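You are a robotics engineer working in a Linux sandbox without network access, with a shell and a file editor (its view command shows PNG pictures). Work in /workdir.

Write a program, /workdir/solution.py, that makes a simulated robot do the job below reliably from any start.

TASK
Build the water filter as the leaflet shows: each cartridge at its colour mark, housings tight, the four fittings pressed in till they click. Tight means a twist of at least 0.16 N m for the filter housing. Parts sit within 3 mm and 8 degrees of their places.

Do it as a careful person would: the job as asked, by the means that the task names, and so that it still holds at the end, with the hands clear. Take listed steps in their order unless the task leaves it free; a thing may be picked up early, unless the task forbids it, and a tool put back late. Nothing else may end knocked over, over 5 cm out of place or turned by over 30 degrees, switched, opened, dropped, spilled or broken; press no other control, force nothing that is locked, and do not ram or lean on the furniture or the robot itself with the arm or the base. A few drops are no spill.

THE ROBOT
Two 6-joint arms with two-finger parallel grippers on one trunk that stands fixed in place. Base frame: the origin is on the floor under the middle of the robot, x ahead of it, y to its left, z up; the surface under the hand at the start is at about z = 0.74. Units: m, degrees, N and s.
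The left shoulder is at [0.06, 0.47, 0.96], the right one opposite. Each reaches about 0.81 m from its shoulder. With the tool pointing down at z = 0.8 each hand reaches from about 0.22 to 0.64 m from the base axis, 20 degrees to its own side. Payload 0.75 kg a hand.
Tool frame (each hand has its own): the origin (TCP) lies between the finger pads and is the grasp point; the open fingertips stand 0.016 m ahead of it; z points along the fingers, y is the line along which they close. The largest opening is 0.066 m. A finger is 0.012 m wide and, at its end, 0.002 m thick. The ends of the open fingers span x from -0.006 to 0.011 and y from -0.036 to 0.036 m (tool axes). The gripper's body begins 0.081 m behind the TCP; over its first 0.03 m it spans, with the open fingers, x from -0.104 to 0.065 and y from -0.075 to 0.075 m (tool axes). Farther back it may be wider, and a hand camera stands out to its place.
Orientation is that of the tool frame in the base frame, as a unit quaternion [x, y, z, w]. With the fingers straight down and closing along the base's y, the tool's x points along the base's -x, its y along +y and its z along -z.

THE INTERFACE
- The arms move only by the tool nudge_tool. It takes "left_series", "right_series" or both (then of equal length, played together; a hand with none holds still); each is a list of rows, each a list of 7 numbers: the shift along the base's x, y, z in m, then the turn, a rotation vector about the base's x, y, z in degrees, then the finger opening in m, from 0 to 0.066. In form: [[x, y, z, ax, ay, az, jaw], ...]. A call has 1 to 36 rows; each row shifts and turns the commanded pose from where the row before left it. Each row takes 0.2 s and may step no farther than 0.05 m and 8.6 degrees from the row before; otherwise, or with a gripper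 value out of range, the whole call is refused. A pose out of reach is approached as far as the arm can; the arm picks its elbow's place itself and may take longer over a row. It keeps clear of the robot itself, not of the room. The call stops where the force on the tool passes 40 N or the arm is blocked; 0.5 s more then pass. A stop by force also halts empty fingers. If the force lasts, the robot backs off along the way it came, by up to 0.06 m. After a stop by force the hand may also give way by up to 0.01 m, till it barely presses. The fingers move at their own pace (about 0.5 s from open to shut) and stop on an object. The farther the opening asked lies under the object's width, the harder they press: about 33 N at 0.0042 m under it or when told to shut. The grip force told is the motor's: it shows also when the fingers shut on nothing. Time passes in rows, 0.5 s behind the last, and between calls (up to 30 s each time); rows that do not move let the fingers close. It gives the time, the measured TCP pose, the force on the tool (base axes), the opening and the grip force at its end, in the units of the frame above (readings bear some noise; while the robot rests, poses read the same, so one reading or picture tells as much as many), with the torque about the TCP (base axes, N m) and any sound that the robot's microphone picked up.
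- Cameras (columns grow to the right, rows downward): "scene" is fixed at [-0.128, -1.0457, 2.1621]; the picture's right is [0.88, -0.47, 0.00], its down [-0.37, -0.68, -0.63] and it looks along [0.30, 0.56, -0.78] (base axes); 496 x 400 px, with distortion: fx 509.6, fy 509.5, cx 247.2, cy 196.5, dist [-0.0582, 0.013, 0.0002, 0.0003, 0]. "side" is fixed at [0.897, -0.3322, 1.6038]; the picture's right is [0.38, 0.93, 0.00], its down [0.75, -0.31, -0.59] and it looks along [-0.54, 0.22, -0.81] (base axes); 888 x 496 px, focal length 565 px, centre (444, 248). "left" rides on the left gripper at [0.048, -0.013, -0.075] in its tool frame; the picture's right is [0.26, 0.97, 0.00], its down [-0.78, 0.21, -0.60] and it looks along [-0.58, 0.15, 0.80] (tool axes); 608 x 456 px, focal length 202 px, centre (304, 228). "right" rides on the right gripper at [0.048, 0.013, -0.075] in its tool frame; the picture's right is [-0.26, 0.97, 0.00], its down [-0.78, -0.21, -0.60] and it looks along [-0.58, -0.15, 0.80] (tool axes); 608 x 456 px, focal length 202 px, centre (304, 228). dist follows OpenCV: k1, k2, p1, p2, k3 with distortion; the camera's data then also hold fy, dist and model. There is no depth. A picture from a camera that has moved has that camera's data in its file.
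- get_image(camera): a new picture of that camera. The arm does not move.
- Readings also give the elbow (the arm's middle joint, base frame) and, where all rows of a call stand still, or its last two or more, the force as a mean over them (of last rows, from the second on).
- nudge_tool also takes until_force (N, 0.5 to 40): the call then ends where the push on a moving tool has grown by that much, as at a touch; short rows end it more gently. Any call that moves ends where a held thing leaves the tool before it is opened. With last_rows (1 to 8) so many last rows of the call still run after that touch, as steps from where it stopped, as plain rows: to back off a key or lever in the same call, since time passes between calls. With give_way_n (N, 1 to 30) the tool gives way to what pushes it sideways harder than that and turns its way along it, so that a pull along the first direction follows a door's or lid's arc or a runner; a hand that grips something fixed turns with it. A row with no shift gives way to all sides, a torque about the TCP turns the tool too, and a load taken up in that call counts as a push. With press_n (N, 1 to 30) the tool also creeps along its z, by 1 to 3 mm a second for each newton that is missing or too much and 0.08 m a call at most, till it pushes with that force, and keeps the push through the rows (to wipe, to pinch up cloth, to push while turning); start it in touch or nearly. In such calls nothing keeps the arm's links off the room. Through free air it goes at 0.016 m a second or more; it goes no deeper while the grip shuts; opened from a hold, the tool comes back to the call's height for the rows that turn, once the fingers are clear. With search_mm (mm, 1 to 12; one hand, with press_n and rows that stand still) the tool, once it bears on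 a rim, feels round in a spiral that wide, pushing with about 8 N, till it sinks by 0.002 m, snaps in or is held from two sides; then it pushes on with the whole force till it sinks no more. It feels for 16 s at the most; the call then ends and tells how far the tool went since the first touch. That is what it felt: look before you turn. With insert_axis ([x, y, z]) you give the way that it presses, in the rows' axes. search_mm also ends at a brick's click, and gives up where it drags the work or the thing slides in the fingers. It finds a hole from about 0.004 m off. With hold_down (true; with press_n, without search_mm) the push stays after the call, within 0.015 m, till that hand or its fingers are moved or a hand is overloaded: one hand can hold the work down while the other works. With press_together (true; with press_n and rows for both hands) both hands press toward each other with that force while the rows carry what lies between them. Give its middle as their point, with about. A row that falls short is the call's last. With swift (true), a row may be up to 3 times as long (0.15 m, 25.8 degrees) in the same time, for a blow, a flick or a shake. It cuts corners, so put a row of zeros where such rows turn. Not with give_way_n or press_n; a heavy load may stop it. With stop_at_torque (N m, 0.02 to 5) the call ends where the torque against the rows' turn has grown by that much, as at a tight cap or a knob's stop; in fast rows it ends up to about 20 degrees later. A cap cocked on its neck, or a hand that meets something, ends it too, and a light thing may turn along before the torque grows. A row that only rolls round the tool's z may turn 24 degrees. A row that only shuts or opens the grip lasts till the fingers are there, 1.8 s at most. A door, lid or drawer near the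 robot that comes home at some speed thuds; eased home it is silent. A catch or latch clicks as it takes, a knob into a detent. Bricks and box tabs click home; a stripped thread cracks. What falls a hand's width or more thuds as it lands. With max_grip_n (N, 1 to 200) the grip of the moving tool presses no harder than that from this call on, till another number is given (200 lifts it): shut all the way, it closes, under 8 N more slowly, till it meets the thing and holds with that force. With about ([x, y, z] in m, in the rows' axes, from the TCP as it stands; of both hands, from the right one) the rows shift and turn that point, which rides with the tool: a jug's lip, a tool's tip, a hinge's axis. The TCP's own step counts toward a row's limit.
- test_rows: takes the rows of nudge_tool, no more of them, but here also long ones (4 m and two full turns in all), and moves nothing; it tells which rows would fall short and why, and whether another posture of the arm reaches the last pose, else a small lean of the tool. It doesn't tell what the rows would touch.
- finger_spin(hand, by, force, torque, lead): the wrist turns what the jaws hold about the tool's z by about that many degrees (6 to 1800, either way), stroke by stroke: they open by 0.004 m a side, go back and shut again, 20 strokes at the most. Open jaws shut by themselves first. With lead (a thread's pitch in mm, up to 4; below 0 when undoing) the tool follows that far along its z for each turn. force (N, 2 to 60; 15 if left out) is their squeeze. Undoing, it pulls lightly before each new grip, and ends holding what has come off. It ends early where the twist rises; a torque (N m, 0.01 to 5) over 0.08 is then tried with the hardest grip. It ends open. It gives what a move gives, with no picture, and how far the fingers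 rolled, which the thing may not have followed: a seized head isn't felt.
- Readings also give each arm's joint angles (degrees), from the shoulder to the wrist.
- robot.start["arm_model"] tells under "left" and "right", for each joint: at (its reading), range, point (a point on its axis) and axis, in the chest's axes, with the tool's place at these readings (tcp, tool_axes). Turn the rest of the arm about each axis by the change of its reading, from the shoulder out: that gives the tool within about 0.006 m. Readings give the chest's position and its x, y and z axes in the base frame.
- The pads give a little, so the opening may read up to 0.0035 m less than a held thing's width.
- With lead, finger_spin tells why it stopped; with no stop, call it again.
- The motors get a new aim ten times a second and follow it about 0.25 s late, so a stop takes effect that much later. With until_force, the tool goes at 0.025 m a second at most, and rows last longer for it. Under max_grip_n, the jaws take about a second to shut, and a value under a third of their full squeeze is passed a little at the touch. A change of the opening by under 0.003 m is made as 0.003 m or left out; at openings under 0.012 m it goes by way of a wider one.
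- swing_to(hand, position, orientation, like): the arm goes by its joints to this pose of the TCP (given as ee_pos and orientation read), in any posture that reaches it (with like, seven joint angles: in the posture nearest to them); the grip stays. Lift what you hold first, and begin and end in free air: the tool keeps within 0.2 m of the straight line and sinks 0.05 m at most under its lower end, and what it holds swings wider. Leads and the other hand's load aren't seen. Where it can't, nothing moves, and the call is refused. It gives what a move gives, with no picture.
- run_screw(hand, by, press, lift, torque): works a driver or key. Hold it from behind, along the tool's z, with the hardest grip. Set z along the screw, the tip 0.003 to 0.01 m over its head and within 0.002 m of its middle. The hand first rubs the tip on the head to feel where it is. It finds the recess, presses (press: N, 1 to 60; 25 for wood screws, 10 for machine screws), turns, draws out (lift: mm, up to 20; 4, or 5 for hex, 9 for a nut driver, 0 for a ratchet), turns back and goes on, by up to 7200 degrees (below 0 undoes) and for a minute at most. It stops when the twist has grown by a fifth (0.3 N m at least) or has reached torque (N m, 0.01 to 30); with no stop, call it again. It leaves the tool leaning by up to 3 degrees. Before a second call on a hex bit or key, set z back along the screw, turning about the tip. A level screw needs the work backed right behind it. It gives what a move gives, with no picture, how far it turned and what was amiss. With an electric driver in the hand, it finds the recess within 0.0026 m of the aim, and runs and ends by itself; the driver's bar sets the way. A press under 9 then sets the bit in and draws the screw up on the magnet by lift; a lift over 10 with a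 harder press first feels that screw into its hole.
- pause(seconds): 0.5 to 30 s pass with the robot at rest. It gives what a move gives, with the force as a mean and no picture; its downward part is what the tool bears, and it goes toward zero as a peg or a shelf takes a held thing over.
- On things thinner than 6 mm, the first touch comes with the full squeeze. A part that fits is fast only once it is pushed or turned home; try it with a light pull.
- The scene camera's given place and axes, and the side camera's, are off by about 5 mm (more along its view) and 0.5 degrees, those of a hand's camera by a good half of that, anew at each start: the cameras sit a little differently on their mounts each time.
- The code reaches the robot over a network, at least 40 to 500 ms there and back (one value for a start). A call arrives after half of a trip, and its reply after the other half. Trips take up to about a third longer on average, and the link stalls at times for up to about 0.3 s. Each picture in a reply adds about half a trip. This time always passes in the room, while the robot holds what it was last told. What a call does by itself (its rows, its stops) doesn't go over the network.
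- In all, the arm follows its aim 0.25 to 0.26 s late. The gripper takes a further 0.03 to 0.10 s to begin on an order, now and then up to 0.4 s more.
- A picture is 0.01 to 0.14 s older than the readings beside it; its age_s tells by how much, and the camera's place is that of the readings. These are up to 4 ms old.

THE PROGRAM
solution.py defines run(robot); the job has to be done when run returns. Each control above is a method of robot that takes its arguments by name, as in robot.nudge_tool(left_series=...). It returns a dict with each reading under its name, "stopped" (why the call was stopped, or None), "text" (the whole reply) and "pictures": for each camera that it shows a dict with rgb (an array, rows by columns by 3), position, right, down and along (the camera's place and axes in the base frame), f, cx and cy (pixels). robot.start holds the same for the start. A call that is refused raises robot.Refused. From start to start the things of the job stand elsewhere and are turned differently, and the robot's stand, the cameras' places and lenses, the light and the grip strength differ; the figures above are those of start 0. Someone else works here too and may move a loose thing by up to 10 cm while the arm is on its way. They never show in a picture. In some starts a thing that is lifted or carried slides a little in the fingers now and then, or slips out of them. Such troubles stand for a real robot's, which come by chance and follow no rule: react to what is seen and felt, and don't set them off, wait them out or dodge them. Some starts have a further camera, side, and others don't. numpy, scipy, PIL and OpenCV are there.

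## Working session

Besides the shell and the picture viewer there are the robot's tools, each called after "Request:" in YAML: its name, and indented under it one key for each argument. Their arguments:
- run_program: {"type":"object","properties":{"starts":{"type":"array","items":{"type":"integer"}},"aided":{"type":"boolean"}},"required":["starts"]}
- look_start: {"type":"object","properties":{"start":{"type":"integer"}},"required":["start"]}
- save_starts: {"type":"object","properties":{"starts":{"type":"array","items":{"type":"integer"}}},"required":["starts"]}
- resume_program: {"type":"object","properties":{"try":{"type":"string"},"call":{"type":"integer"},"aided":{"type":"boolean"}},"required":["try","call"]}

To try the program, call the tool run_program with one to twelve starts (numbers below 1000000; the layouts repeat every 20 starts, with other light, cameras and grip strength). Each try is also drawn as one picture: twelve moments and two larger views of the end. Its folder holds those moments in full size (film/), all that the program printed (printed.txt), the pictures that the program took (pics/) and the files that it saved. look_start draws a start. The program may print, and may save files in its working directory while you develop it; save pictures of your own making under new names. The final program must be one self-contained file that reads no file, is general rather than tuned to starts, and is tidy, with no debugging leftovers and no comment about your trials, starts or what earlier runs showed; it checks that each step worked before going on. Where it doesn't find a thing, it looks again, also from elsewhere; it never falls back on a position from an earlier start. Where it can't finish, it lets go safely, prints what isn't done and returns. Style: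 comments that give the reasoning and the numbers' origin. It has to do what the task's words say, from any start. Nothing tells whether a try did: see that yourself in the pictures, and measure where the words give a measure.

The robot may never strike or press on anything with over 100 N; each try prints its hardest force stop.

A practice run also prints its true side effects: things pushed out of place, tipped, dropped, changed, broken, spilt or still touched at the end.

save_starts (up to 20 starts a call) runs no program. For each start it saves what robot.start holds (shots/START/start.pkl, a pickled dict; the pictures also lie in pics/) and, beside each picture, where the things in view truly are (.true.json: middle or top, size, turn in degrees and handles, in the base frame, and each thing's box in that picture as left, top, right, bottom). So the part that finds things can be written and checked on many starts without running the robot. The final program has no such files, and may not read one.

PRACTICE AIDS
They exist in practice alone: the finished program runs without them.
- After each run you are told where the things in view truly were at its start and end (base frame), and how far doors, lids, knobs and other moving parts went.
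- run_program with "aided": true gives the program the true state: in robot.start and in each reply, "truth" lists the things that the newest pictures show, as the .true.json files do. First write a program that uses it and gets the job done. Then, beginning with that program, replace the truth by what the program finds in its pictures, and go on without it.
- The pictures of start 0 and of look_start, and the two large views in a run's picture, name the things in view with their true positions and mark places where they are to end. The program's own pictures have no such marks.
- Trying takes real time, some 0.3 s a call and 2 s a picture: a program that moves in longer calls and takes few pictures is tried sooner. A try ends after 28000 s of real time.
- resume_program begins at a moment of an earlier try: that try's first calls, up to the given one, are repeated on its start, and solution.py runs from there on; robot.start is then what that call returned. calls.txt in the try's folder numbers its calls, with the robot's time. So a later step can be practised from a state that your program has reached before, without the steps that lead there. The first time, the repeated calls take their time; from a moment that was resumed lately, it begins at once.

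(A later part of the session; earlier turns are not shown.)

View /workdir/pics/a.png

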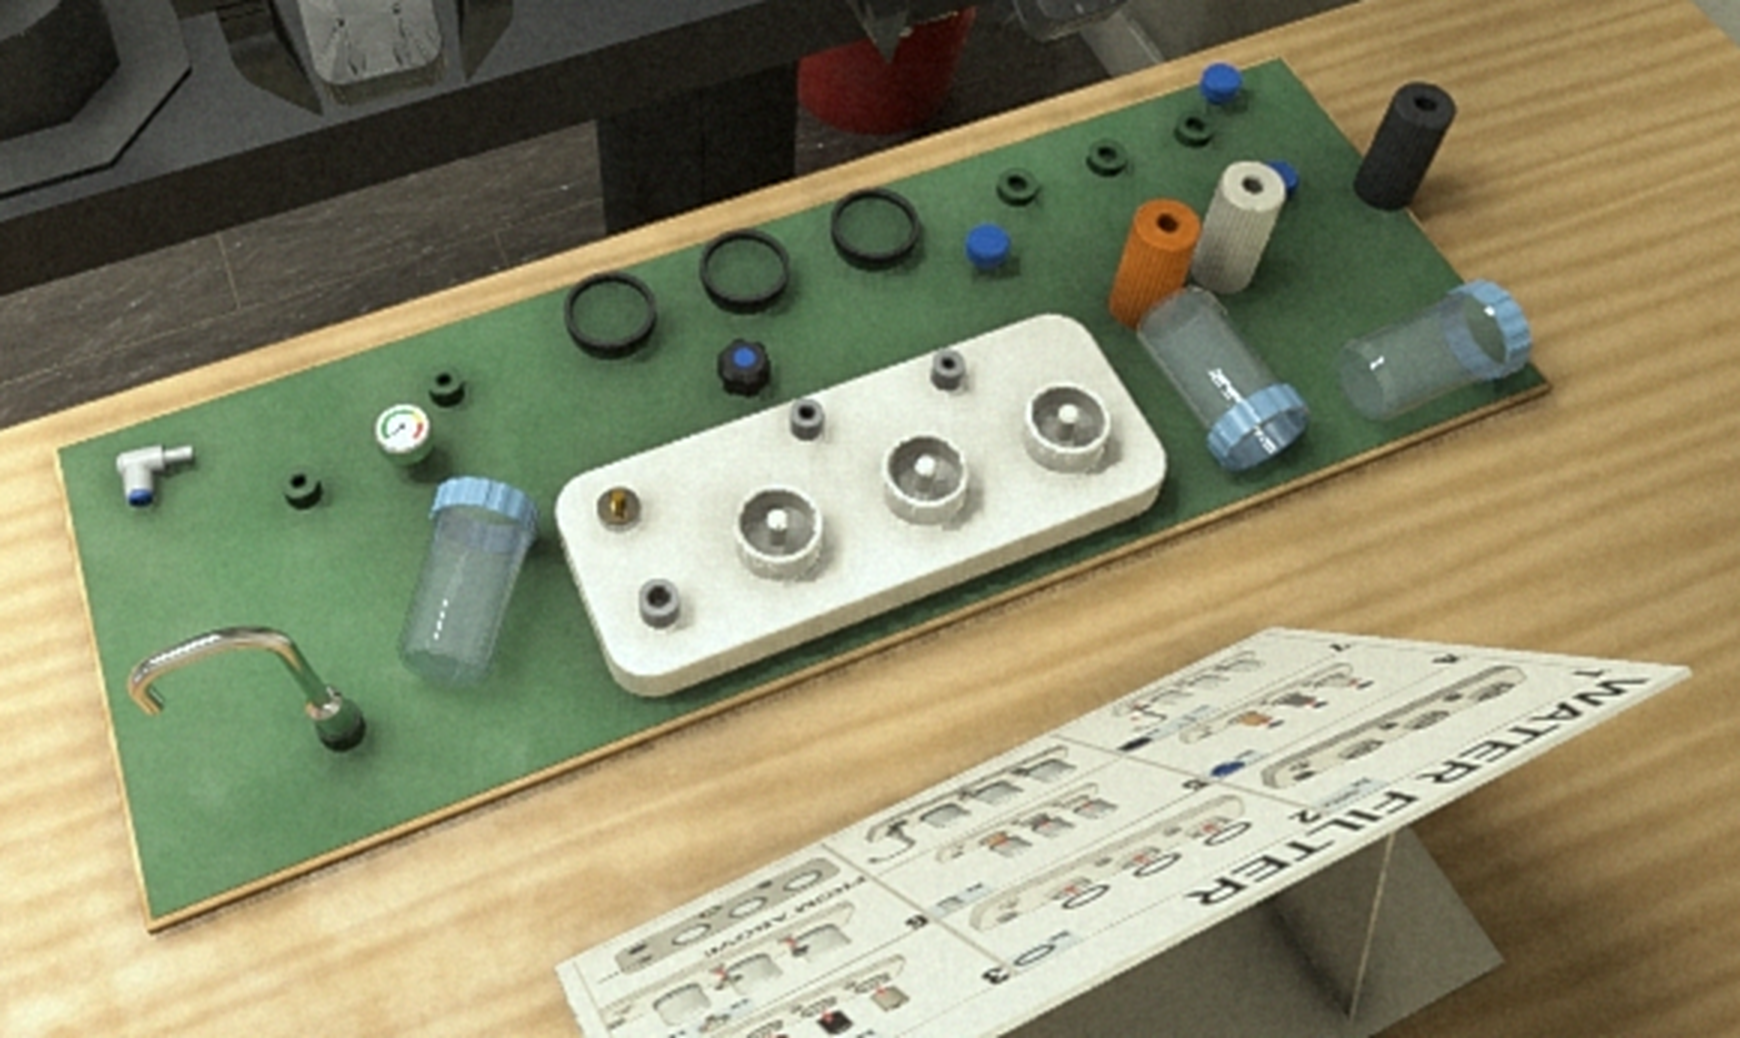

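```bash
cd /workdir; python3 -c "
import json,glob,pickle
short={'black carbon cartridge':'cB','black handwheel':'wh','blue end plug':'pl','chrome spout':'sp','filter housing':'ho','flow meter':'fm','housing seal':'se','inlet elbow':'el','orange scale cartridge':'cO','white sediment cartridge':'cW'}
for s in range(20):
    T={}
    for c in ['scene','side','left','right']:
        for o in json.load(open(f'shots/{s}/pics/000_{c}.true.json'))['things']:
            T[(o['name'],tuple(o['centre']))]=o
    se=[o for o in T.values() if o['name']=='housing seal']
    print(s,len(T),' '.join('%s(%d,%d%s)'%(short.get(o['name'],o['name']),o['centre'][0]*1000,o['centre'][1]*1000,(',t%d,z%d'%(o['tilt'],o['centre'][2]*1000) if o['tilt']>5 or o['foot_top_z'][0]<0.745 else '')) for o in sorted(T.values(),key=lambda o:o['name'])))
"
```

```text
0 16 cB(409,321) wh(386,-117) pl(300,262) pl(364,55) pl(387,249) sp(511,-430) ho(504,130,t91,z779) ho(539,252,t91,z779) ho(469,-311,t91,z779) fm(367,-317) se(321,-2) se(321,-90) se(321,-178) el(326,-454,t90,z759) cO(431,128) cW(425,189)
1 16 cB(408,473) wh(399,24) pl(328,259) pl(628,369,t180,z752) pl(452,308) sp(511,-230) ho(511,335) ho(556,437,t90,z777) ho(627,-297,t91,z768) fm(564,-94) se(321,198) se(321,110) se(321,22) el(349,-156,t90,z759) cO(392,289) cW(408,399)
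2 16 cB(410,538,t90,z758) wh(425,-249) pl(363,207) pl(636,415,t180,z752) pl(308,346,t56,z762) sp(511,-280) ho(511,285) ho(511,385) ho(535,-162,t91,z779) fm(363,-88) se(321,148) se(321,60) se(321,-28) el(380,-34,t90,z759) cO(408,275) cW(440,374)
3 16 cB(528,276) wh(559,-392) pl(445,161) pl(496,43) pl(399,216) sp(611,-430) ho(611,135) ho(612,231,t91,z779) ho(722,-318,t91,z768) fm(482,-140) se(421,-2) se(421,-90) se(421,-178) el(504,-73,t90,z759) cO(389,122) cW(507,183)
4 16 cB(381,459) wh(397,87) pl(289,311) pl(373,399) pl(447,409) sp(511,-280) ho(493,323,t91,z779) ho(564,367,t90,z777) ho(455,-237,t91,z778) fm(366,-321) se(321,148) se(321,60) se(321,-28) el(446,-155,t90,z759) cO(387,290) cW(408,349)
5 16 cB(424,411) wh(466,-192) pl(444,231) pl(308,247) pl(333,176) sp(511,-330) ho(511,235) ho(505,321,t91,z779) ho(558,-207,t90,z777) fm(368,-179) se(321,98) se(321,10) se(321,-78) el(466,-273,t90,z759) cO(381,182) cW(376,313)
6 16 cB(469,449) wh(318,-231,t27,z755) pl(412,367) pl(466,330) pl(337,397) sp(561,-280) ho(584,296,t91,z779) ho(612,391,t93,z778) ho(561,-165) fm(405,-306) se(371,148) se(371,60) se(371,-28) el(503,-183,t90,z759) cO(437,262) cW(520,377)
7 16 cB(304,468) wh(348,-269) pl(583,327,t0,z752) pl(348,391) pl(645,385,t180,z752) sp(511,-230) ho(511,335) ho(511,435) ho(472,-124,t91,z779) fm(374,-215) se(321,198) se(321,110) se(321,22) el(546,-193,t90,z759) cO(408,325) cW(408,399)
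8 16 cB(388,397) wh(326,-334) pl(387,258) pl(453,328) pl(381,213) sp(511,-330) ho(537,229,t91,z778) ho(529,360,t91,z779) ho(484,-239,t91,z779) fm(581,-228,t0,z758) se(321,98) se(321,10) se(321,-78) el(411,-347,t90,z759) cO(389,142) cW(445,260)
9 16 cB(488,457) wh(664,-186) pl(641,349) pl(419,340) pl(394,392) sp(611,-280) ho(611,285) ho(579,421,t91,z779) ho(562,-257,t91,z779) fm(580,-188) se(421,148) se(421,60) se(421,-28) el(500,148,t90,z759) cO(527,294) cW(508,349)
10 16 cB(362,308) wh(343,-328) pl(357,138) pl(309,189) pl(297,255) sp(511,-430) ho(555,183,t92,z778) ho(547,264,t92,z778) ho(510,-318,t91,z779) fm(326,-256) se(321,-2) se(321,-90) se(321,-178) el(447,-376,t90,z759) cO(385,43) cW(383,202)
11 16 cB(526,368) wh(513,-305) pl(499,75) pl(504,185) pl(549,185) sp(611,-380) ho(640,205,t91,z779) ho(611,285) ho(666,-310,t90,z777) fm(383,-191) se(421,48) se(421,-40) se(421,-128) el(414,-363,t90,z759) cO(443,124) cW(547,268)
12 16 cB(343,357) wh(380,-248) pl(351,131) pl(593,220,t90,z753) pl(353,288) sp(511,-380) ho(511,185) ho(511,285) ho(552,-275,t92,z778) fm(447,-333) se(321,48) se(321,-40) se(321,-128) el(434,-274,t90,z759) cO(408,175) cW(411,269)
13 16 cB(348,487) wh(350,-69) pl(432,274) pl(677,399,t180,z752) pl(363,406) sp(561,-230) ho(553,343,t91,z779) ho(561,435) ho(561,-115) fm(476,-180) se(371,198) se(371,110) se(371,22) el(503,-268,t90,z759) cO(382,328) cW(427,408)
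14 16 cB(493,489,t90,z758) wh(432,-6) pl(411,208) pl(455,353) pl(542,324) sp(561,-330) ho(523,228,t91,z779) ho(644,287,t82,z774) ho(574,-237,t91,z779) fm(346,-264) se(371,98) se(371,10) se(371,-78) el(495,-298,t90,z759) cO(458,225) cW(442,298)
15 16 cB(439,510) wh(434,-214) pl(392,330) pl(308,346,t90,z753) pl(343,414) sp(561,-230) ho(628,354,t102,z776) ho(592,453,t91,z778) ho(476,-133,t91,z779) fm(609,-218) se(371,198) se(371,110) se(371,22) el(509,-251,t90,z759) cO(458,325) cW(428,419)
16 16 cB(402,467) wh(444,48) pl(430,188) pl(636,297,t56,z751) pl(385,368) sp(561,-280) ho(561,285) ho(537,392,t91,z779) ho(526,-224,t91,z779) fm(683,-211,t180,z758) se(371,148) se(371,60) se(371,-28) el(376,-228,t90,z759) cO(390,286) cW(476,332)
17 16 cB(453,592,t90,z758) wh(501,-262) pl(359,361,t90,z753) pl(387,258) pl(508,444) sp(611,-230) ho(611,335) ho(588,430,t91,z779) ho(529,-152,t91,z779) fm(679,-157,t0,z758) se(421,198) se(421,110) se(421,22) el(676,-199,t99,z755) cO(475,283) cW(502,384)
18 16 cB(433,355) wh(507,-408) pl(444,257) pl(652,295) pl(391,215) sp(611,-380) ho(645,182,t92,z778) ho(593,289,t91,z779) ho(607,-269,t91,z779) fm(667,-342) se(421,48) se(421,-40) se(421,-128) el(492,51,t90,z759) cO(490,164) cW(508,249)
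19 16 cB(406,369) wh(487,-132) pl(385,173) pl(442,192) pl(394,266) sp(611,-380) ho(645,217,t90,z778) ho(611,285) ho(611,-265) fm(522,-315) se(421,48) se(421,-40) se(421,-128) el(451,-368,t90,z759) cO(531,202) cW(500,260)
```

```bash
cd /workdir; python3 -c "
from PIL import Image
W=Image.new('RGB',(1984,1600))
for s in range(16):
    im=Image.open(f'shots/{s+1}/pics/000_scene.png'); print(im.size, Image.open(f'shots/{s+1}/pics/000_side.png').size,Image.open(f'shots/{s+1}/pics/000_left.png').size)
    W.paste(im.resize((496,400)),((s%4)*496,(s//4)*400))
W.save('pics/a.png')
"
```

```text
(496, 400) (888, 496) (608, 456)
(496, 400) (888, 496) (608, 456)
(496, 400) (888, 496) (608, 456)
(496, 400) (888, 496) (608, 456)
(496, 400) (888, 496) (608, 456)
(496, 400) (888, 496) (608, 456)
(496, 400) (888, 496) (608, 456)
(496, 400) (888, 496) (608, 456)
(496, 400) (888, 496) (608, 456)
(496, 400) (888, 496) (608, 456)
(496, 400) (888, 496) (608, 456)
(496, 400) (888, 496) (608, 456)
(496, 400) (888, 496) (608, 456)
(496, 400) (888, 496) (608, 456)
(496, 400) (888, 496) (608, 456)
(496, 400) (888, 496) (608, 456)
```

View /workdir/pics/a.png

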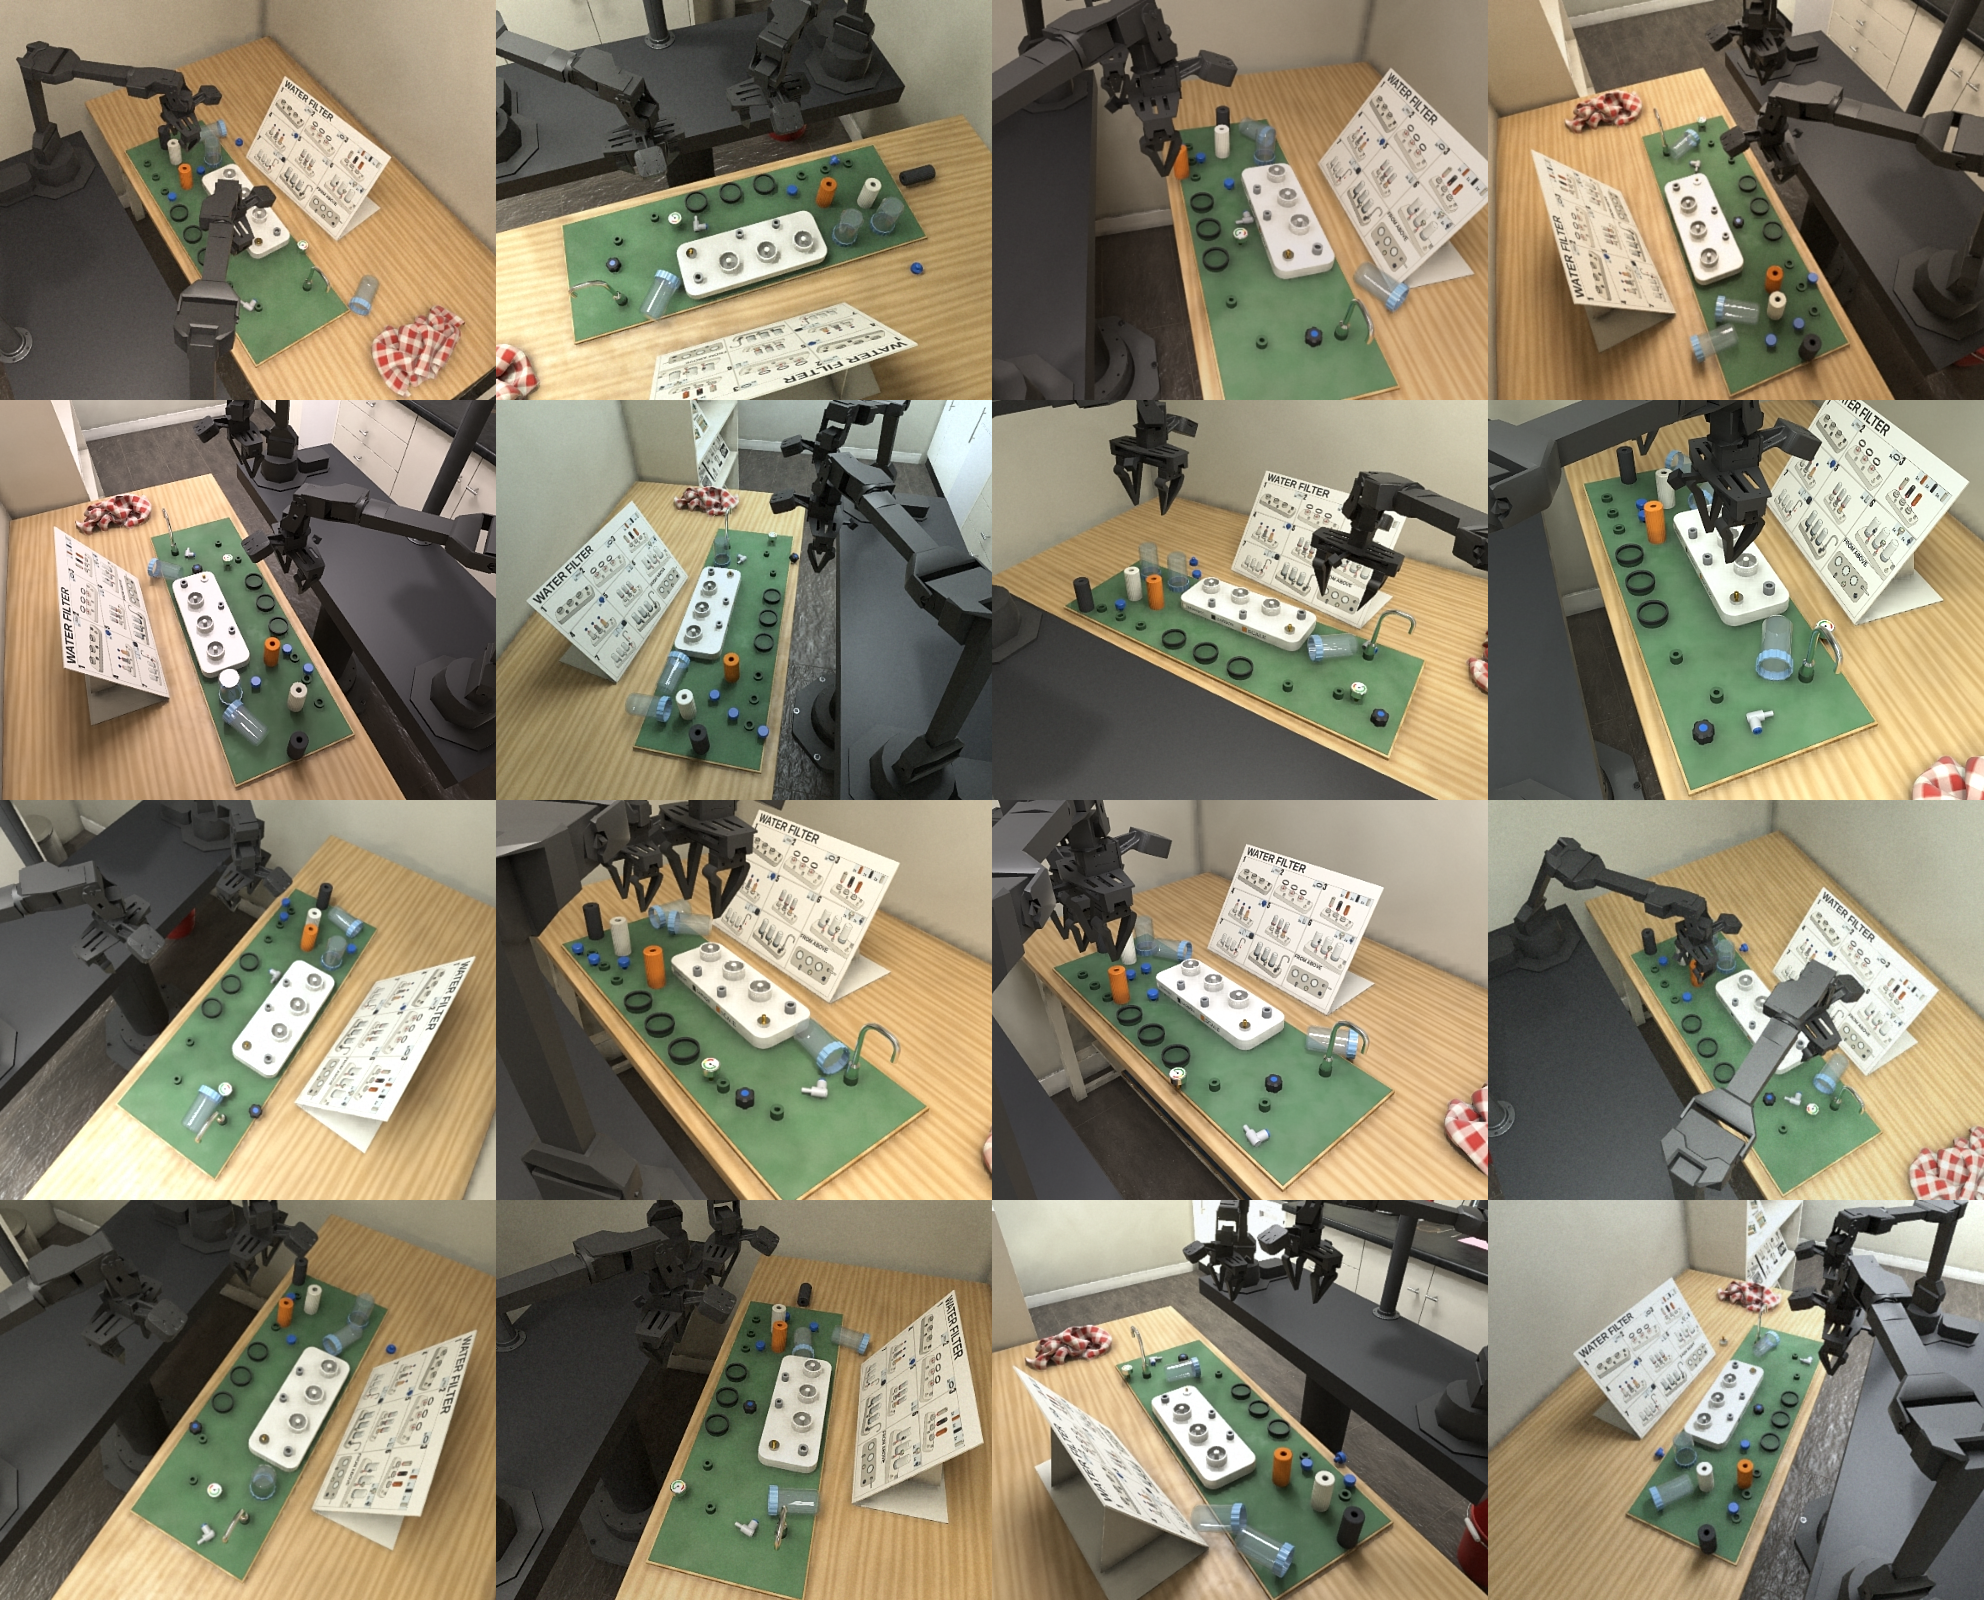

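```bash
cd /workdir; cat > helper_test.py <<'E'
X=5
E
cat > solution.py <<'E'
import numpy as np, time, os, sys
from scipy.spatial.transform import Rotation as Rot
def run(robot):
    print(os.getcwd(), os.listdir('.'), sys.path, [a for a in dir(robot) if not a.startswith('_')])
    try:
        import helper_test; print('import ok')
    except Exception as e: print('import fail',e)
    print(robot.start.keys())
    print(robot.start.get('truth'))
    t=time.time()
    r=robot.nudge_tool(left_series=[[0.01,0,0.02,0,-8,0,0.066]]*4, right_series=[[0,-0.03,0,0,0,0,0.066]]*4)
    print(time.time()-t, r['text'], r.keys(), r['pictures'].keys())
    t=time.time()
    r=robot.get_image(camera='left')
    print(time.time()-t, r['text'], r.keys(), r['pictures'].keys())
    r=robot.nudge_tool(left_series=[[0.04,-0.02,-0.03,0,0,0,0.066]]*3)
    print(r['text'])
    r=robot.get_image(camera='left')
    r=robot.nudge_tool(left_series=[[0.0,-0.03,0.0,0,0,0,0.066]]*2)
    print(r['text'])
    r=robot.get_image(camera='left')
    r=robot.test_rows(left_series=[[0.5,0,0,0,0,0,0.066]])
    print(r)
    r=robot.pause(seconds=1)
    print(r['text'])
E
```

```text
(no output)
```

Request:
run_program:
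  starts: [0]
  aided: true

```text
start 0: the program crashed; ended at 3 s after 3 calls; force stops 0; side effects: none; picture: runs/002_start0/film.png
truly, at the start (base frame, m): housing seal middle [0.321, -0.002, 0.765], turned -90.0 degrees; white sediment cartridge middle [0.425, 0.189, 0.793], turned 14.0 degrees; blue end plug middle [0.3, 0.262, 0.763], turned -130.0 degrees; housing seal middle [0.321, -0.09, 0.765], turned -90.0 degrees; black carbon cartridge middle [0.409, 0.321, 0.793], turned 151.0 degrees; blue end plug middle [0.364, 0.055, 0.763], turned -105.0 degrees; housing seal middle [0.321, -0.178, 0.765], turned -90.0 degrees; orange scale cartridge middle [0.431, 0.128, 0.793], turned -18.0 degrees; blue end plug middle [0.387, 0.249, 0.763], turned 130.0 degrees; filter housing middle [0.504, 0.13, 0.779], turned -89.0 degrees; filter housing middle [0.539, 0.252, 0.779], turned -1.0 degrees; filter housing middle [0.469, -0.311, 0.779], turned 57.0 degrees; chrome spout middle [0.511, -0.43, 0.822], turned -90.0 degrees; black handwheel middle [0.386, -0.117, 0.761], turned -110.0 degrees; inlet elbow middle [0.326, -0.454, 0.759], turned 94.0 degrees; flow meter middle [0.367, -0.317, 0.769], turned 68.0 degrees
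truly, at the end (base frame, m): housing seal middle [0.321, -0.002, 0.765], turned -90.0 degrees; white sediment cartridge middle [0.425, 0.189, 0.793], turned 14.0 degrees; blue end plug middle [0.3, 0.262, 0.763], turned -130.0 degrees; housing seal middle [0.321, -0.09, 0.765], turned -90.0 degrees; black carbon cartridge middle [0.409, 0.321, 0.793], turned 151.0 degrees; blue end plug middle [0.364, 0.055, 0.763], turned -105.0 degrees; housing seal middle [0.321, -0.178, 0.765], turned -90.0 degrees; orange scale cartridge middle [0.431, 0.128, 0.793], turned -18.0 degrees; blue end plug middle [0.387, 0.249, 0.763], turned 130.0 degrees; filter housing middle [0.504, 0.13, 0.779], turned -89.0 degrees; filter housing middle [0.539, 0.252, 0.779], turned -1.0 degrees; filter housing middle [0.469, -0.311, 0.779], turned 57.0 degrees; chrome spout middle [0.511, -0.43, 0.822], turned -90.0 degrees; black handwheel middle [0.386, -0.117, 0.761], turned -110.0 degrees; inlet elbow middle [0.326, -0.454, 0.759], turned 94.0 degrees; flow meter middle [0.367, -0.317, 0.769], turned 68.0 degrees
, 0.761], 'size': [0.03, 0.03, 0.02], 'yaw': -110.0, 'tilt': 0, 'foot_top_z': [0.751, 0.771]}, {'name': 'inlet elbow', 'centre': [0.326, -0.454, 0.759], 'size': [0.016, 0.033, 0.041], 'yaw': 94.0, 'tilt': 90, 'foot_top_z': [0.751, 0.767]}, {'name': 'flow meter', 'centre': [0.367, -0.317, 0.769], 'size': [0.032, 0.032, 0.036], 'yaw': 68.0, 'tilt': 0, 'foot_top_z': [0.751, 0.787]}]
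1.9422471523284912 time: 1.7
left_ee_pos: [0.3937, 0.006, 1.0409]
left_orientation: [0.006, 0.965, 0.017, 0.263]
left_contact_force: [4.8, -7.4, 1.3]
left_wrist_torque: [0.02, 0.06, 0.0]
left_grip_width: 0.066
left_finger_force: 0.0
left_joint angles: [63.7, 37.1, 0.0, 43.5, -27.9, 86.9, 61.3]
left_elbow: [0.1612, 0.265, 1.1631]
right_ee_pos: [0.3509, -0.3981, 1.0391]
right_orientation: [0.0, 1.0, -0.003, -0.01]
right_contact_force: [3.9, 2.0, 1.7]
right_wrist_torque: [0.0, 0.08, -0.03]
right_grip_width: 0.066
right_finger_force: 0.0
right_joint angles: [13.9, -10.2, 0.0, 105.4, 0.0, 86.1, 13.8]
right_elbow: [0.0651, -0.4689, 1.2661]
left joints allow a turn about the tool's z of: [230.0, -110.0]
right joints allow a turn about the tool's z of: [160.0, -180.0]
chest position: [-0.0001, 0.0001, 0.9601]
chest axes: [[1.0, 0.0, 0.0], [0.0, 1.0, 0.0], [0.0, 0.0, 1.0]] dict_keys(['stopped', 'text', 'time', 'left_ee_pos', 'left_orientation', 'left_contact_force', 'left_wrist_torque', 'left_grip_width', 'left_finger_force', 'left_joint angles', 'left_elbow', 'right_ee_pos', 'right_orientation', 'right_contact_force', 'right_wrist_torque', 'right_grip_width', 'right_finger_force', 'right_joint angles', 'right_elbow', "left joints allow a turn about the tool's z of", "right joints allow a turn about the tool's z of", 'chest position', 'chest axes', 'truth', 'pictures']) dict_keys([])
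1.6379737854003906 taken dict_keys(['stopped', 'text', 'taken', 'truth', 'pictures']) dict_keys(['left'])
Traceback (most recent call last):
  File "solution.py", line 16, in run
    r=robot.nudge_tool(left_series=[[0.04,-0.02,-0.03,0,0,0,0.066]]*3)
Refused: row 1 steps farther than a row can; nothing moved
```

```bash
cd /workdir; ls -R runs/002_start0; cut -c1-700 runs/002_start0/printed.txt | head -5; cat runs/002_start0/calls.txt; cat runs/002_start0/pics/*1*.json | cut -c1-600
```

```text
runs/002_start0:
calls.txt
film
film.png
pics
printed.txt
solution.py

runs/002_start0/film:
00_0s.png
01_0s.png
02_0s.png
03_0s.png
04_0s.png
05_0s.png
06_3s.png
07_3s.png
08_3s.png
09_3s.png
10_3s.png
11_3s.png

runs/002_start0/pics:
000_left.json
000_left.png
000_right.json
000_right.png
000_scene.json
000_scene.png
000_side.json
000_side.png
002_left.json
002_left.png
import fail No module named 'helper_test'
dict_keys(['stopped', 'text', 'time', 'left_ee_pos', 'left_orientation', 'left_contact_force', 'left_wrist_torque', 'left_grip_width', 'left_finger_force', 'left_joint angles', 'left_elbow', 'right_ee_pos', 'right_orientation', 'right_contact_force', 'right_wrist_torque', 'right_grip_width', 'right_finger_force', 'right_joint angles', 'right_elbow', 'chest position', 'chest axes', 'truth', 'pictures', 'arm_model'])
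[{'name': 'housing seal', 'centre': [0.321, -0.002, 0.765], 'size': [0.056, 0.056, 0.008], 'yaw': -90.0, 'tilt': 0, 'foot_top_z': [0.761, 0.769]}, {'name': 'white sediment cartridge', 'centre': [0.425, 0.189, 0.793], 'size': [0.038, 0.038, 0.084], 'yaw': 14.0, 'tilt': 0, 'foot_top_z': [0.751, 0.835]}, {'name': 'blue end plug', 'centre': [0.3, 0.262, 0.763], 'size': [0.026, 0.026, 0.024], 'yaw': -130.0, 'tilt': 0, 'foot_top_z': [0.751, 0.775]}, {'name': 'housing seal', 'centre': [0.321, -0.09, 0.765], 'size': [0.056, 0.056, 0.008], 'yaw': -90.0, 'tilt': 0, 'foot_top_z': [0.761, 0.769]}, {'name': 'black carbon cartridge', 'centre': [0.409, 0.321, 0.793], 'size': [0.038, 0.038, 0.084], 'yaw': 1
1.9422471523284912 time: 1.7
1 1.7 s nudge_tool
2 2.1 s get_imagecat: 'runs/002_start0/pics/*1*.json': No such file or directory
```

View /workdir/runs/002_start0/film.png

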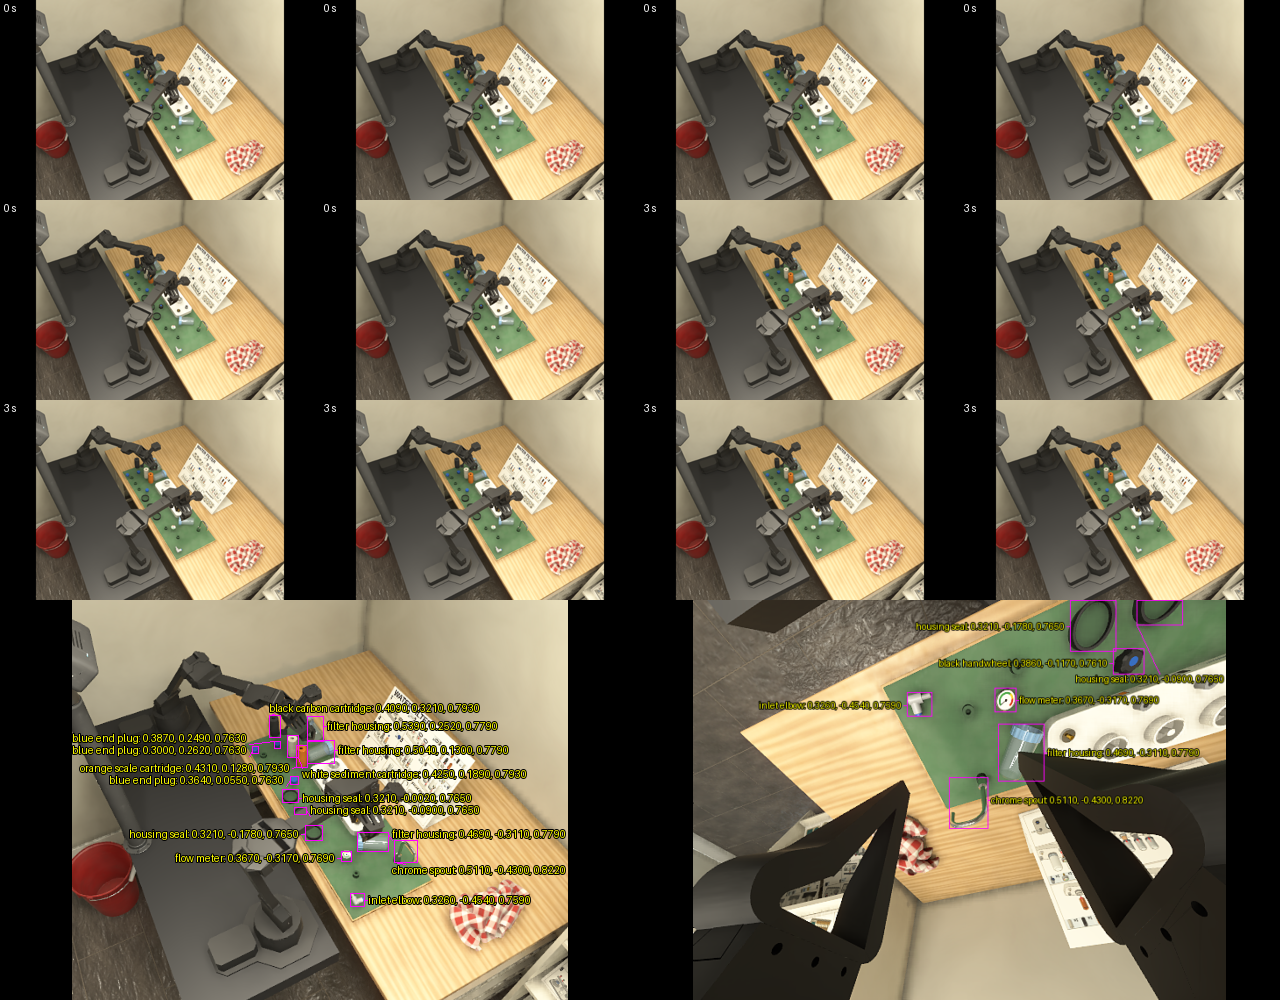

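```bash
cd /workdir; rm helper_test.py; mkdir -p dev; cat > dev/cam.py <<'E'
import numpy as np, json, cv2, pickle
def load(path):
    c=json.load(open(path+'.json'))
    for k in ('position','right','down','along'): c[k]=np.array(c[k],float)
    c['rgb']=cv2.imread(path+'.png')[:,:,::-1].copy()
    return c
def KD(c):
    K=np.array([[c['f'],0,c['cx']],[0,c.get('fy',c['f']),c['cy']],[0,0,1.]])
    return K,np.array(c.get('dist',np.zeros(5)),float)
def Rm(c): 
    R=np.array([c['right'],c['down'],c['along']]); u,s,v=np.linalg.svd(R); return u@v
def proj(c,P):
    K,D=KD(c); P=(np.atleast_2d(P)-c['position'])@Rm(c).T
    return cv2.projectPoints(P,np.zeros(3),np.zeros(3),K,D)[0][:,0]
def ray(c,uv):
    K,D=KD(c); n=cv2.undistortPoints(np.array(uv,float).reshape(-1,1,2),K,D)[:,0]
    d=np.c_[n,np.ones(len(n))]@Rm(c); return d/np.linalg.norm(d,axis=1)[:,None]
def onz(c,uv,z):
    d=ray(c,uv); return c['position']+d*((z-c['position'][2])/d[:,2])[:,None]
E
python3 -c "
import sys; sys.path.insert(0,'dev')
from cam import *
c=load('shots/0/pics/000_side')
np.set_printoptions(precision=4,suppress=True)
f=lambda u,v:(200+u/3,150+v/3)
print('leaflet bottom',onz(c,[f(1272,630),f(556,966)],0.745))
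print('leaflet top',[onz(c,[f(1690,668)],z) for z in (0.9,0.95,1.0)])
print('board',onz(c,[f(57,450),f(150,925),f(1547,385),f(1282,60)],0.751))
for z in (0.79,0.80):print('necks',onz(c,[f(780,520),f(926,466),f(1068,413)],z))
print('sockets',onz(c,[f(948,363),f(806,412),f(659,595),f(618,500)],0.795))
"
```

```text
leaflet bottom [[ 0.6412  0.0928  0.745 ]
 [ 0.6597 -0.3273  0.745 ]]
leaflet top [array([[0.7733, 0.1772, 0.9   ]]), array([[0.782, 0.141, 0.95 ]]), array([[0.7908, 0.1048, 1.    ]])]
board [[ 0.2766 -0.5032  0.751 ]
 [ 0.5675 -0.5051  0.751 ]
 [ 0.5701  0.3301  0.751 ]
 [ 0.2814  0.3325  0.751 ]]
necks [[ 0.4984 -0.1403  0.79  ]
 [ 0.4981 -0.0523  0.79  ]
 [ 0.4976  0.0372  0.79  ]]
necks [[ 0.5033 -0.1427  0.8   ]
 [ 0.503  -0.0557  0.8   ]
 [ 0.5025  0.0327  0.8   ]]
sockets [[ 0.4441 -0.0122  0.795 ]
 [ 0.4435 -0.1009  0.795 ]
 [ 0.5174 -0.2175  0.795 ]
 [ 0.4562 -0.218   0.795 ]]
```

```bash
cd /workdir; cat > dev/mv.py <<'E'
import numpy as np
from scipy.spatial.transform import Rotation as Rot
np.set_printoptions(precision=4,suppress=True,linewidth=200)
DOWN=np.diag([-1.,1,-1])
def ori(az,tilt,roll=0):
    return Rot.from_euler('z',az,degrees=True).as_matrix()@Rot.from_euler('y',-tilt,degrees=True).as_matrix()@DOWN@Rot.from_euler('z',roll,degrees=True).as_matrix()
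class Arm:
    def __init__(s,robot,h):
        s.r=robot;s.h=h;s.last=robot.start
        s.p,s.R=s.meas(); s.jaw=0.066
    def meas(s):
        return np.array(s.last[s.h+'_ee_pos']),Rot.from_quat(s.last[s.h+'_orientation']).as_matrix()
    def go(s,p=None,R=None,jaw=None,step=0.04,ang=8,still=0,n=None,v=True,**kw):
        p=s.p if p is None else np.array(p,float); R=s.R if R is None else R
        if jaw is not None: s.jaw=jaw
        rv=Rot.from_matrix(R@s.R.T).as_rotvec(degrees=True); d=p-s.p
        if n is None: n=max(1,int(np.ceil(max(np.linalg.norm(d)/step,np.linalg.norm(rv)/ang))))
        rows=[list(d/n)+list(rv/n)+[s.jaw]]*n+[[0]*6+[s.jaw]]*still
        rows=[[float(x) for x in r] for r in rows]
        s.last=s.r.nudge_tool(**{s.h+'_series':rows},**kw); s.p,s.R=p,R
        if v: s.show()
        return s.last
    def show(s):
        mp,mR=s.meas(); l=s.last
        print('%s t=%.1f cmd'%(s.h,l['time']),s.p,'err mm',((mp-s.p)*1000).round(1),'deg',Rot.from_matrix(mR@s.R.T).as_rotvec(degrees=True).round(1),'F',l[s.h+'_contact_force'],'T',l[s.h+'_wrist_torque'],'w',l[s.h+'_grip_width'],l[s.h+'_finger_force'],'q',l[s.h+'_joint angles'],l['stopped'] or '')
    def pic(s): return s.r.get_image(camera=s.h)['pictures'][s.h]
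E
cat > solution.py <<'E'
import sys; sys.path.insert(0,'/workdir/dev')
from mv import *
def run(robot):
    L=Arm(robot,'left'); R=Arm(robot,'right')
    L.go([0.35,0.3,1.0])
    for i in range(3): L.go()
    for y in (-0.24,-0.11,0.02):
        for z,x in ((0.97,0.66),(0.88,0.62)):
            R.go([R.p[0]-0.03,y,1.0],ori(9,50))
            R.go([x,y,z],ori(9,50),jaw=0.066); R.pic()
    R.go([0.5,-0.05,1.0],ori(9,50))
    for p,az,t in (([0.42,-0.2,0.86],9,20),([0.42,-0.1,0.86],20,20),([0.42,-0.0,0.86],30,20),([0.5,-0.2,0.86],0,0),([0.5,-0.13,0.87],0,0),([0.36,-0.14,0.83],9,40),([0.36,-0.04,0.83],9,40)):
        R.go(p,ori(az,t)); R.pic()
    print(R.last['text'])
    print(robot.test_rows(left_series=[[0.5,0,0,0,0,0,0.066]])['text'])
    print(robot.pause(seconds=1)['text'])
E
```

```text
(no output)
```

Request:
run_program:
  starts: [0]
  aided: true

```text
start 0: the program ran to its end; ended at 51 s after 39 calls; force stops 0; side effects: none; picture: runs/003_start0/film.png
truly, at the start (base frame, m): housing seal middle [0.321, -0.002, 0.765], turned -90.0 degrees; white sediment cartridge middle [0.425, 0.189, 0.793], turned 14.0 degrees; blue end plug middle [0.3, 0.262, 0.763], turned -130.0 degrees; housing seal middle [0.321, -0.09, 0.765], turned -90.0 degrees; black carbon cartridge middle [0.409, 0.321, 0.793], turned 151.0 degrees; blue end plug middle [0.364, 0.055, 0.763], turned -105.0 degrees; housing seal middle [0.321, -0.178, 0.765], turned -90.0 degrees; orange scale cartridge middle [0.431, 0.128, 0.793], turned -18.0 degrees; blue end plug middle [0.387, 0.249, 0.763], turned 130.0 degrees; filter housing middle [0.504, 0.13, 0.779], turned -89.0 degrees; filter housing middle [0.539, 0.252, 0.779], turned -1.0 degrees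; filter housing middle [0.469, -0.311, 0.779], turned 57.0 degrees; chrome spout middle [0.511, -0.43, 0.822], turned -90.0 degrees; black handwheel middle [0.386, -0.117, 0.761], turned -110.0 degrees; inlet elbow middle [0.326, -0.454, 0.759], turned 94.0 degrees; flow meter middle [0.367, -0.317, 0.769], turned 68.0 degrees
truly, at the end (base frame, m): housing seal middle [0.321, -0.002, 0.765], turned -90.0 degrees; white sediment cartridge middle [0.425, 0.189, 0.793], turned 14.0 degrees; blue end plug middle [0.3, 0.262, 0.763], turned -130.0 degrees; housing seal middle [0.321, -0.09, 0.765], turned -90.0 degrees; black carbon cartridge middle [0.409, 0.321, 0.793], turned 151.0 degrees; blue end plug middle [0.364, 0.055, 0.763], turned -105.0 degrees; housing seal middle [0.321, -0.178, 0.765], turned -90.0 degrees; orange scale cartridge middle [0.431, 0.128, 0.793], turned -18.0 degrees; blue end plug middle [0.387, 0.249, 0.763], turned 130.0 degrees; filter housing middle [0.504, 0.13, 0.779], turned -89.0 degrees; filter housing middle [0.539, 0.252, 0.779], turned -1.0 degrees; filter housing middle [0.469, -0.311, 0.779], turned 57.0 degrees; chrome spout middle [0.511, -0.43, 0.822], turned -90.0 degrees; black handwheel middle [0.386, -0.117, 0.761], turned -110.0 degrees; inlet elbow middle [0.326, -0.454, 0.759], turned 94.0 degrees; flow meter middle [0.367, -0.317, 0.769], turned 68.0 degrees
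7.7] 
right t=40.9 cmd [ 0.5  -0.2   0.86] err mm [-64.1 -21.4   1.8] deg [-0.2  0.3 -0.2] F [4.6, 3.2, -1.6] T [0.0, -0.04, -0.08] w 0.066 0.0 q [33.5, 26.4, 0.0, 91.5, 0.0, 62.4, 33.6] 
right t=42.8 cmd [ 0.5  -0.13  0.87] err mm [-68.8 -23.    8.1] deg [-0.1  0.2  0.3] F [-4.9, -3.3, -0.1] T [0.02, 0.04, 0.08] w 0.066 0.1 q [40.5, 31.7, 0.0, 79.0, 0.1, 69.5, 40.0] 
right t=45.5 cmd [ 0.36 -0.14  0.83] err mm [-62.2 -20.5   9. ] deg [-0.   0.1  0. ] F [0.4, 2.3, -1.2] T [0.0, 0.01, 0.05] w 0.066 0.2 q [68.9, 14.7, 0.0, 129.3, -70.9, 35.9, 119.8] 
right t=47.6 cmd [ 0.36 -0.04  0.83] err mm [-63.1 -28.2   7.9] deg [-0.4 -0.4  0.2] F [-0.6, -3.8, 0.9] T [0.01, 0.0, -0.03] w 0.066 0.0 q [74.0, 26.2, 0.0, 108.9, -59.4, 42.9, 109.2] 
time: 47.6
left_ee_pos: [0.3487, 0.3006, 1.0052]
left_orientation: [0.002, 1.0, 0.004, -0.01]
left_contact_force: [0.0, -0.3, 1.0]
left_wrist_torque: [0.0, -0.02, 0.03]
left_grip_width: 0.066
left_finger_force: 0.1
left_joint angles: [30.3, -2.9, 0.0, 104.0, 0.2, 80.1, 30.0]
left_elbow: [0.098, 0.448, 1.2631]
right_ee_pos: [0.2969, -0.0682, 0.8379]
right_orientation: [-0.077, 0.936, 0.024, 0.344]
right_contact_force: [-0.6, -3.8, 0.9]
right_wrist_torque: [0.01, 0.0, -0.03]
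right_grip_width: 0.066
right_finger_force: 0.0
right_joint angles: [74.0, 26.2, 0.0, 108.9, -59.4, 42.9, 109.2]
right_elbow: [0.1108, -0.2909, 1.203]
right joints allow a turn about the tool's z of: [60.0, -280.0]
chest position: [-0.0001, 0.0001, 0.9601]
chest axes: [[1.0, 0.0, 0.0], [0.0, 1.0, 0.0], [0.0, 0.0, 1.0]]
left hand would fall short: row 1 (row 1: the arm is stretched; short by 0.267 m and 0.0 degrees; no clear posture reaches the last pose from here)
time: 50.5
left_ee_pos: [0.3487, 0.3006, 1.0052]
left_orientation: [0.002, 1.0, 0.004, -0.009]
left_contact_force: [0.4, -0.1, -0.9]
left_mean force: [0.66, -0.59, -0.03]
left_wrist_torque: [0.01, 0.0, 0.02]
left_grip_width: 0.066
left_finger_force: 0.1
left_joint angles: [30.3, -2.9, 0.0, 104.0, 0.2, 80.0, 30.0]
left_elbow: [0.098, 0.448, 1.2631]
right_ee_pos: [0.2971, -0.0666, 0.8384]
right_orientation: [-0.077, 0.936, 0.025, 0.344]
right_contact_force: [-1.3, -4.9, 1.6]
right_mean force: [-0.7, -3.64, 1.17]
right_wrist_torque: [0.08, 0.03, 0.01]
right_grip_width: 0.066
right_finger_force: 0.0
right_joint angles: [74.1, 26.3, 0.0, 108.6, -59.2, 43.1, 109.0]
right_elbow: [0.1109, -0.291, 1.2019]
chest position: [-0.0001, 0.0001, 0.9601]
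chest axes: [[1.0, 0.0, 0.0], [0.0, 1.0, 0.0], [0.0, 0.0, 1.0]]
```

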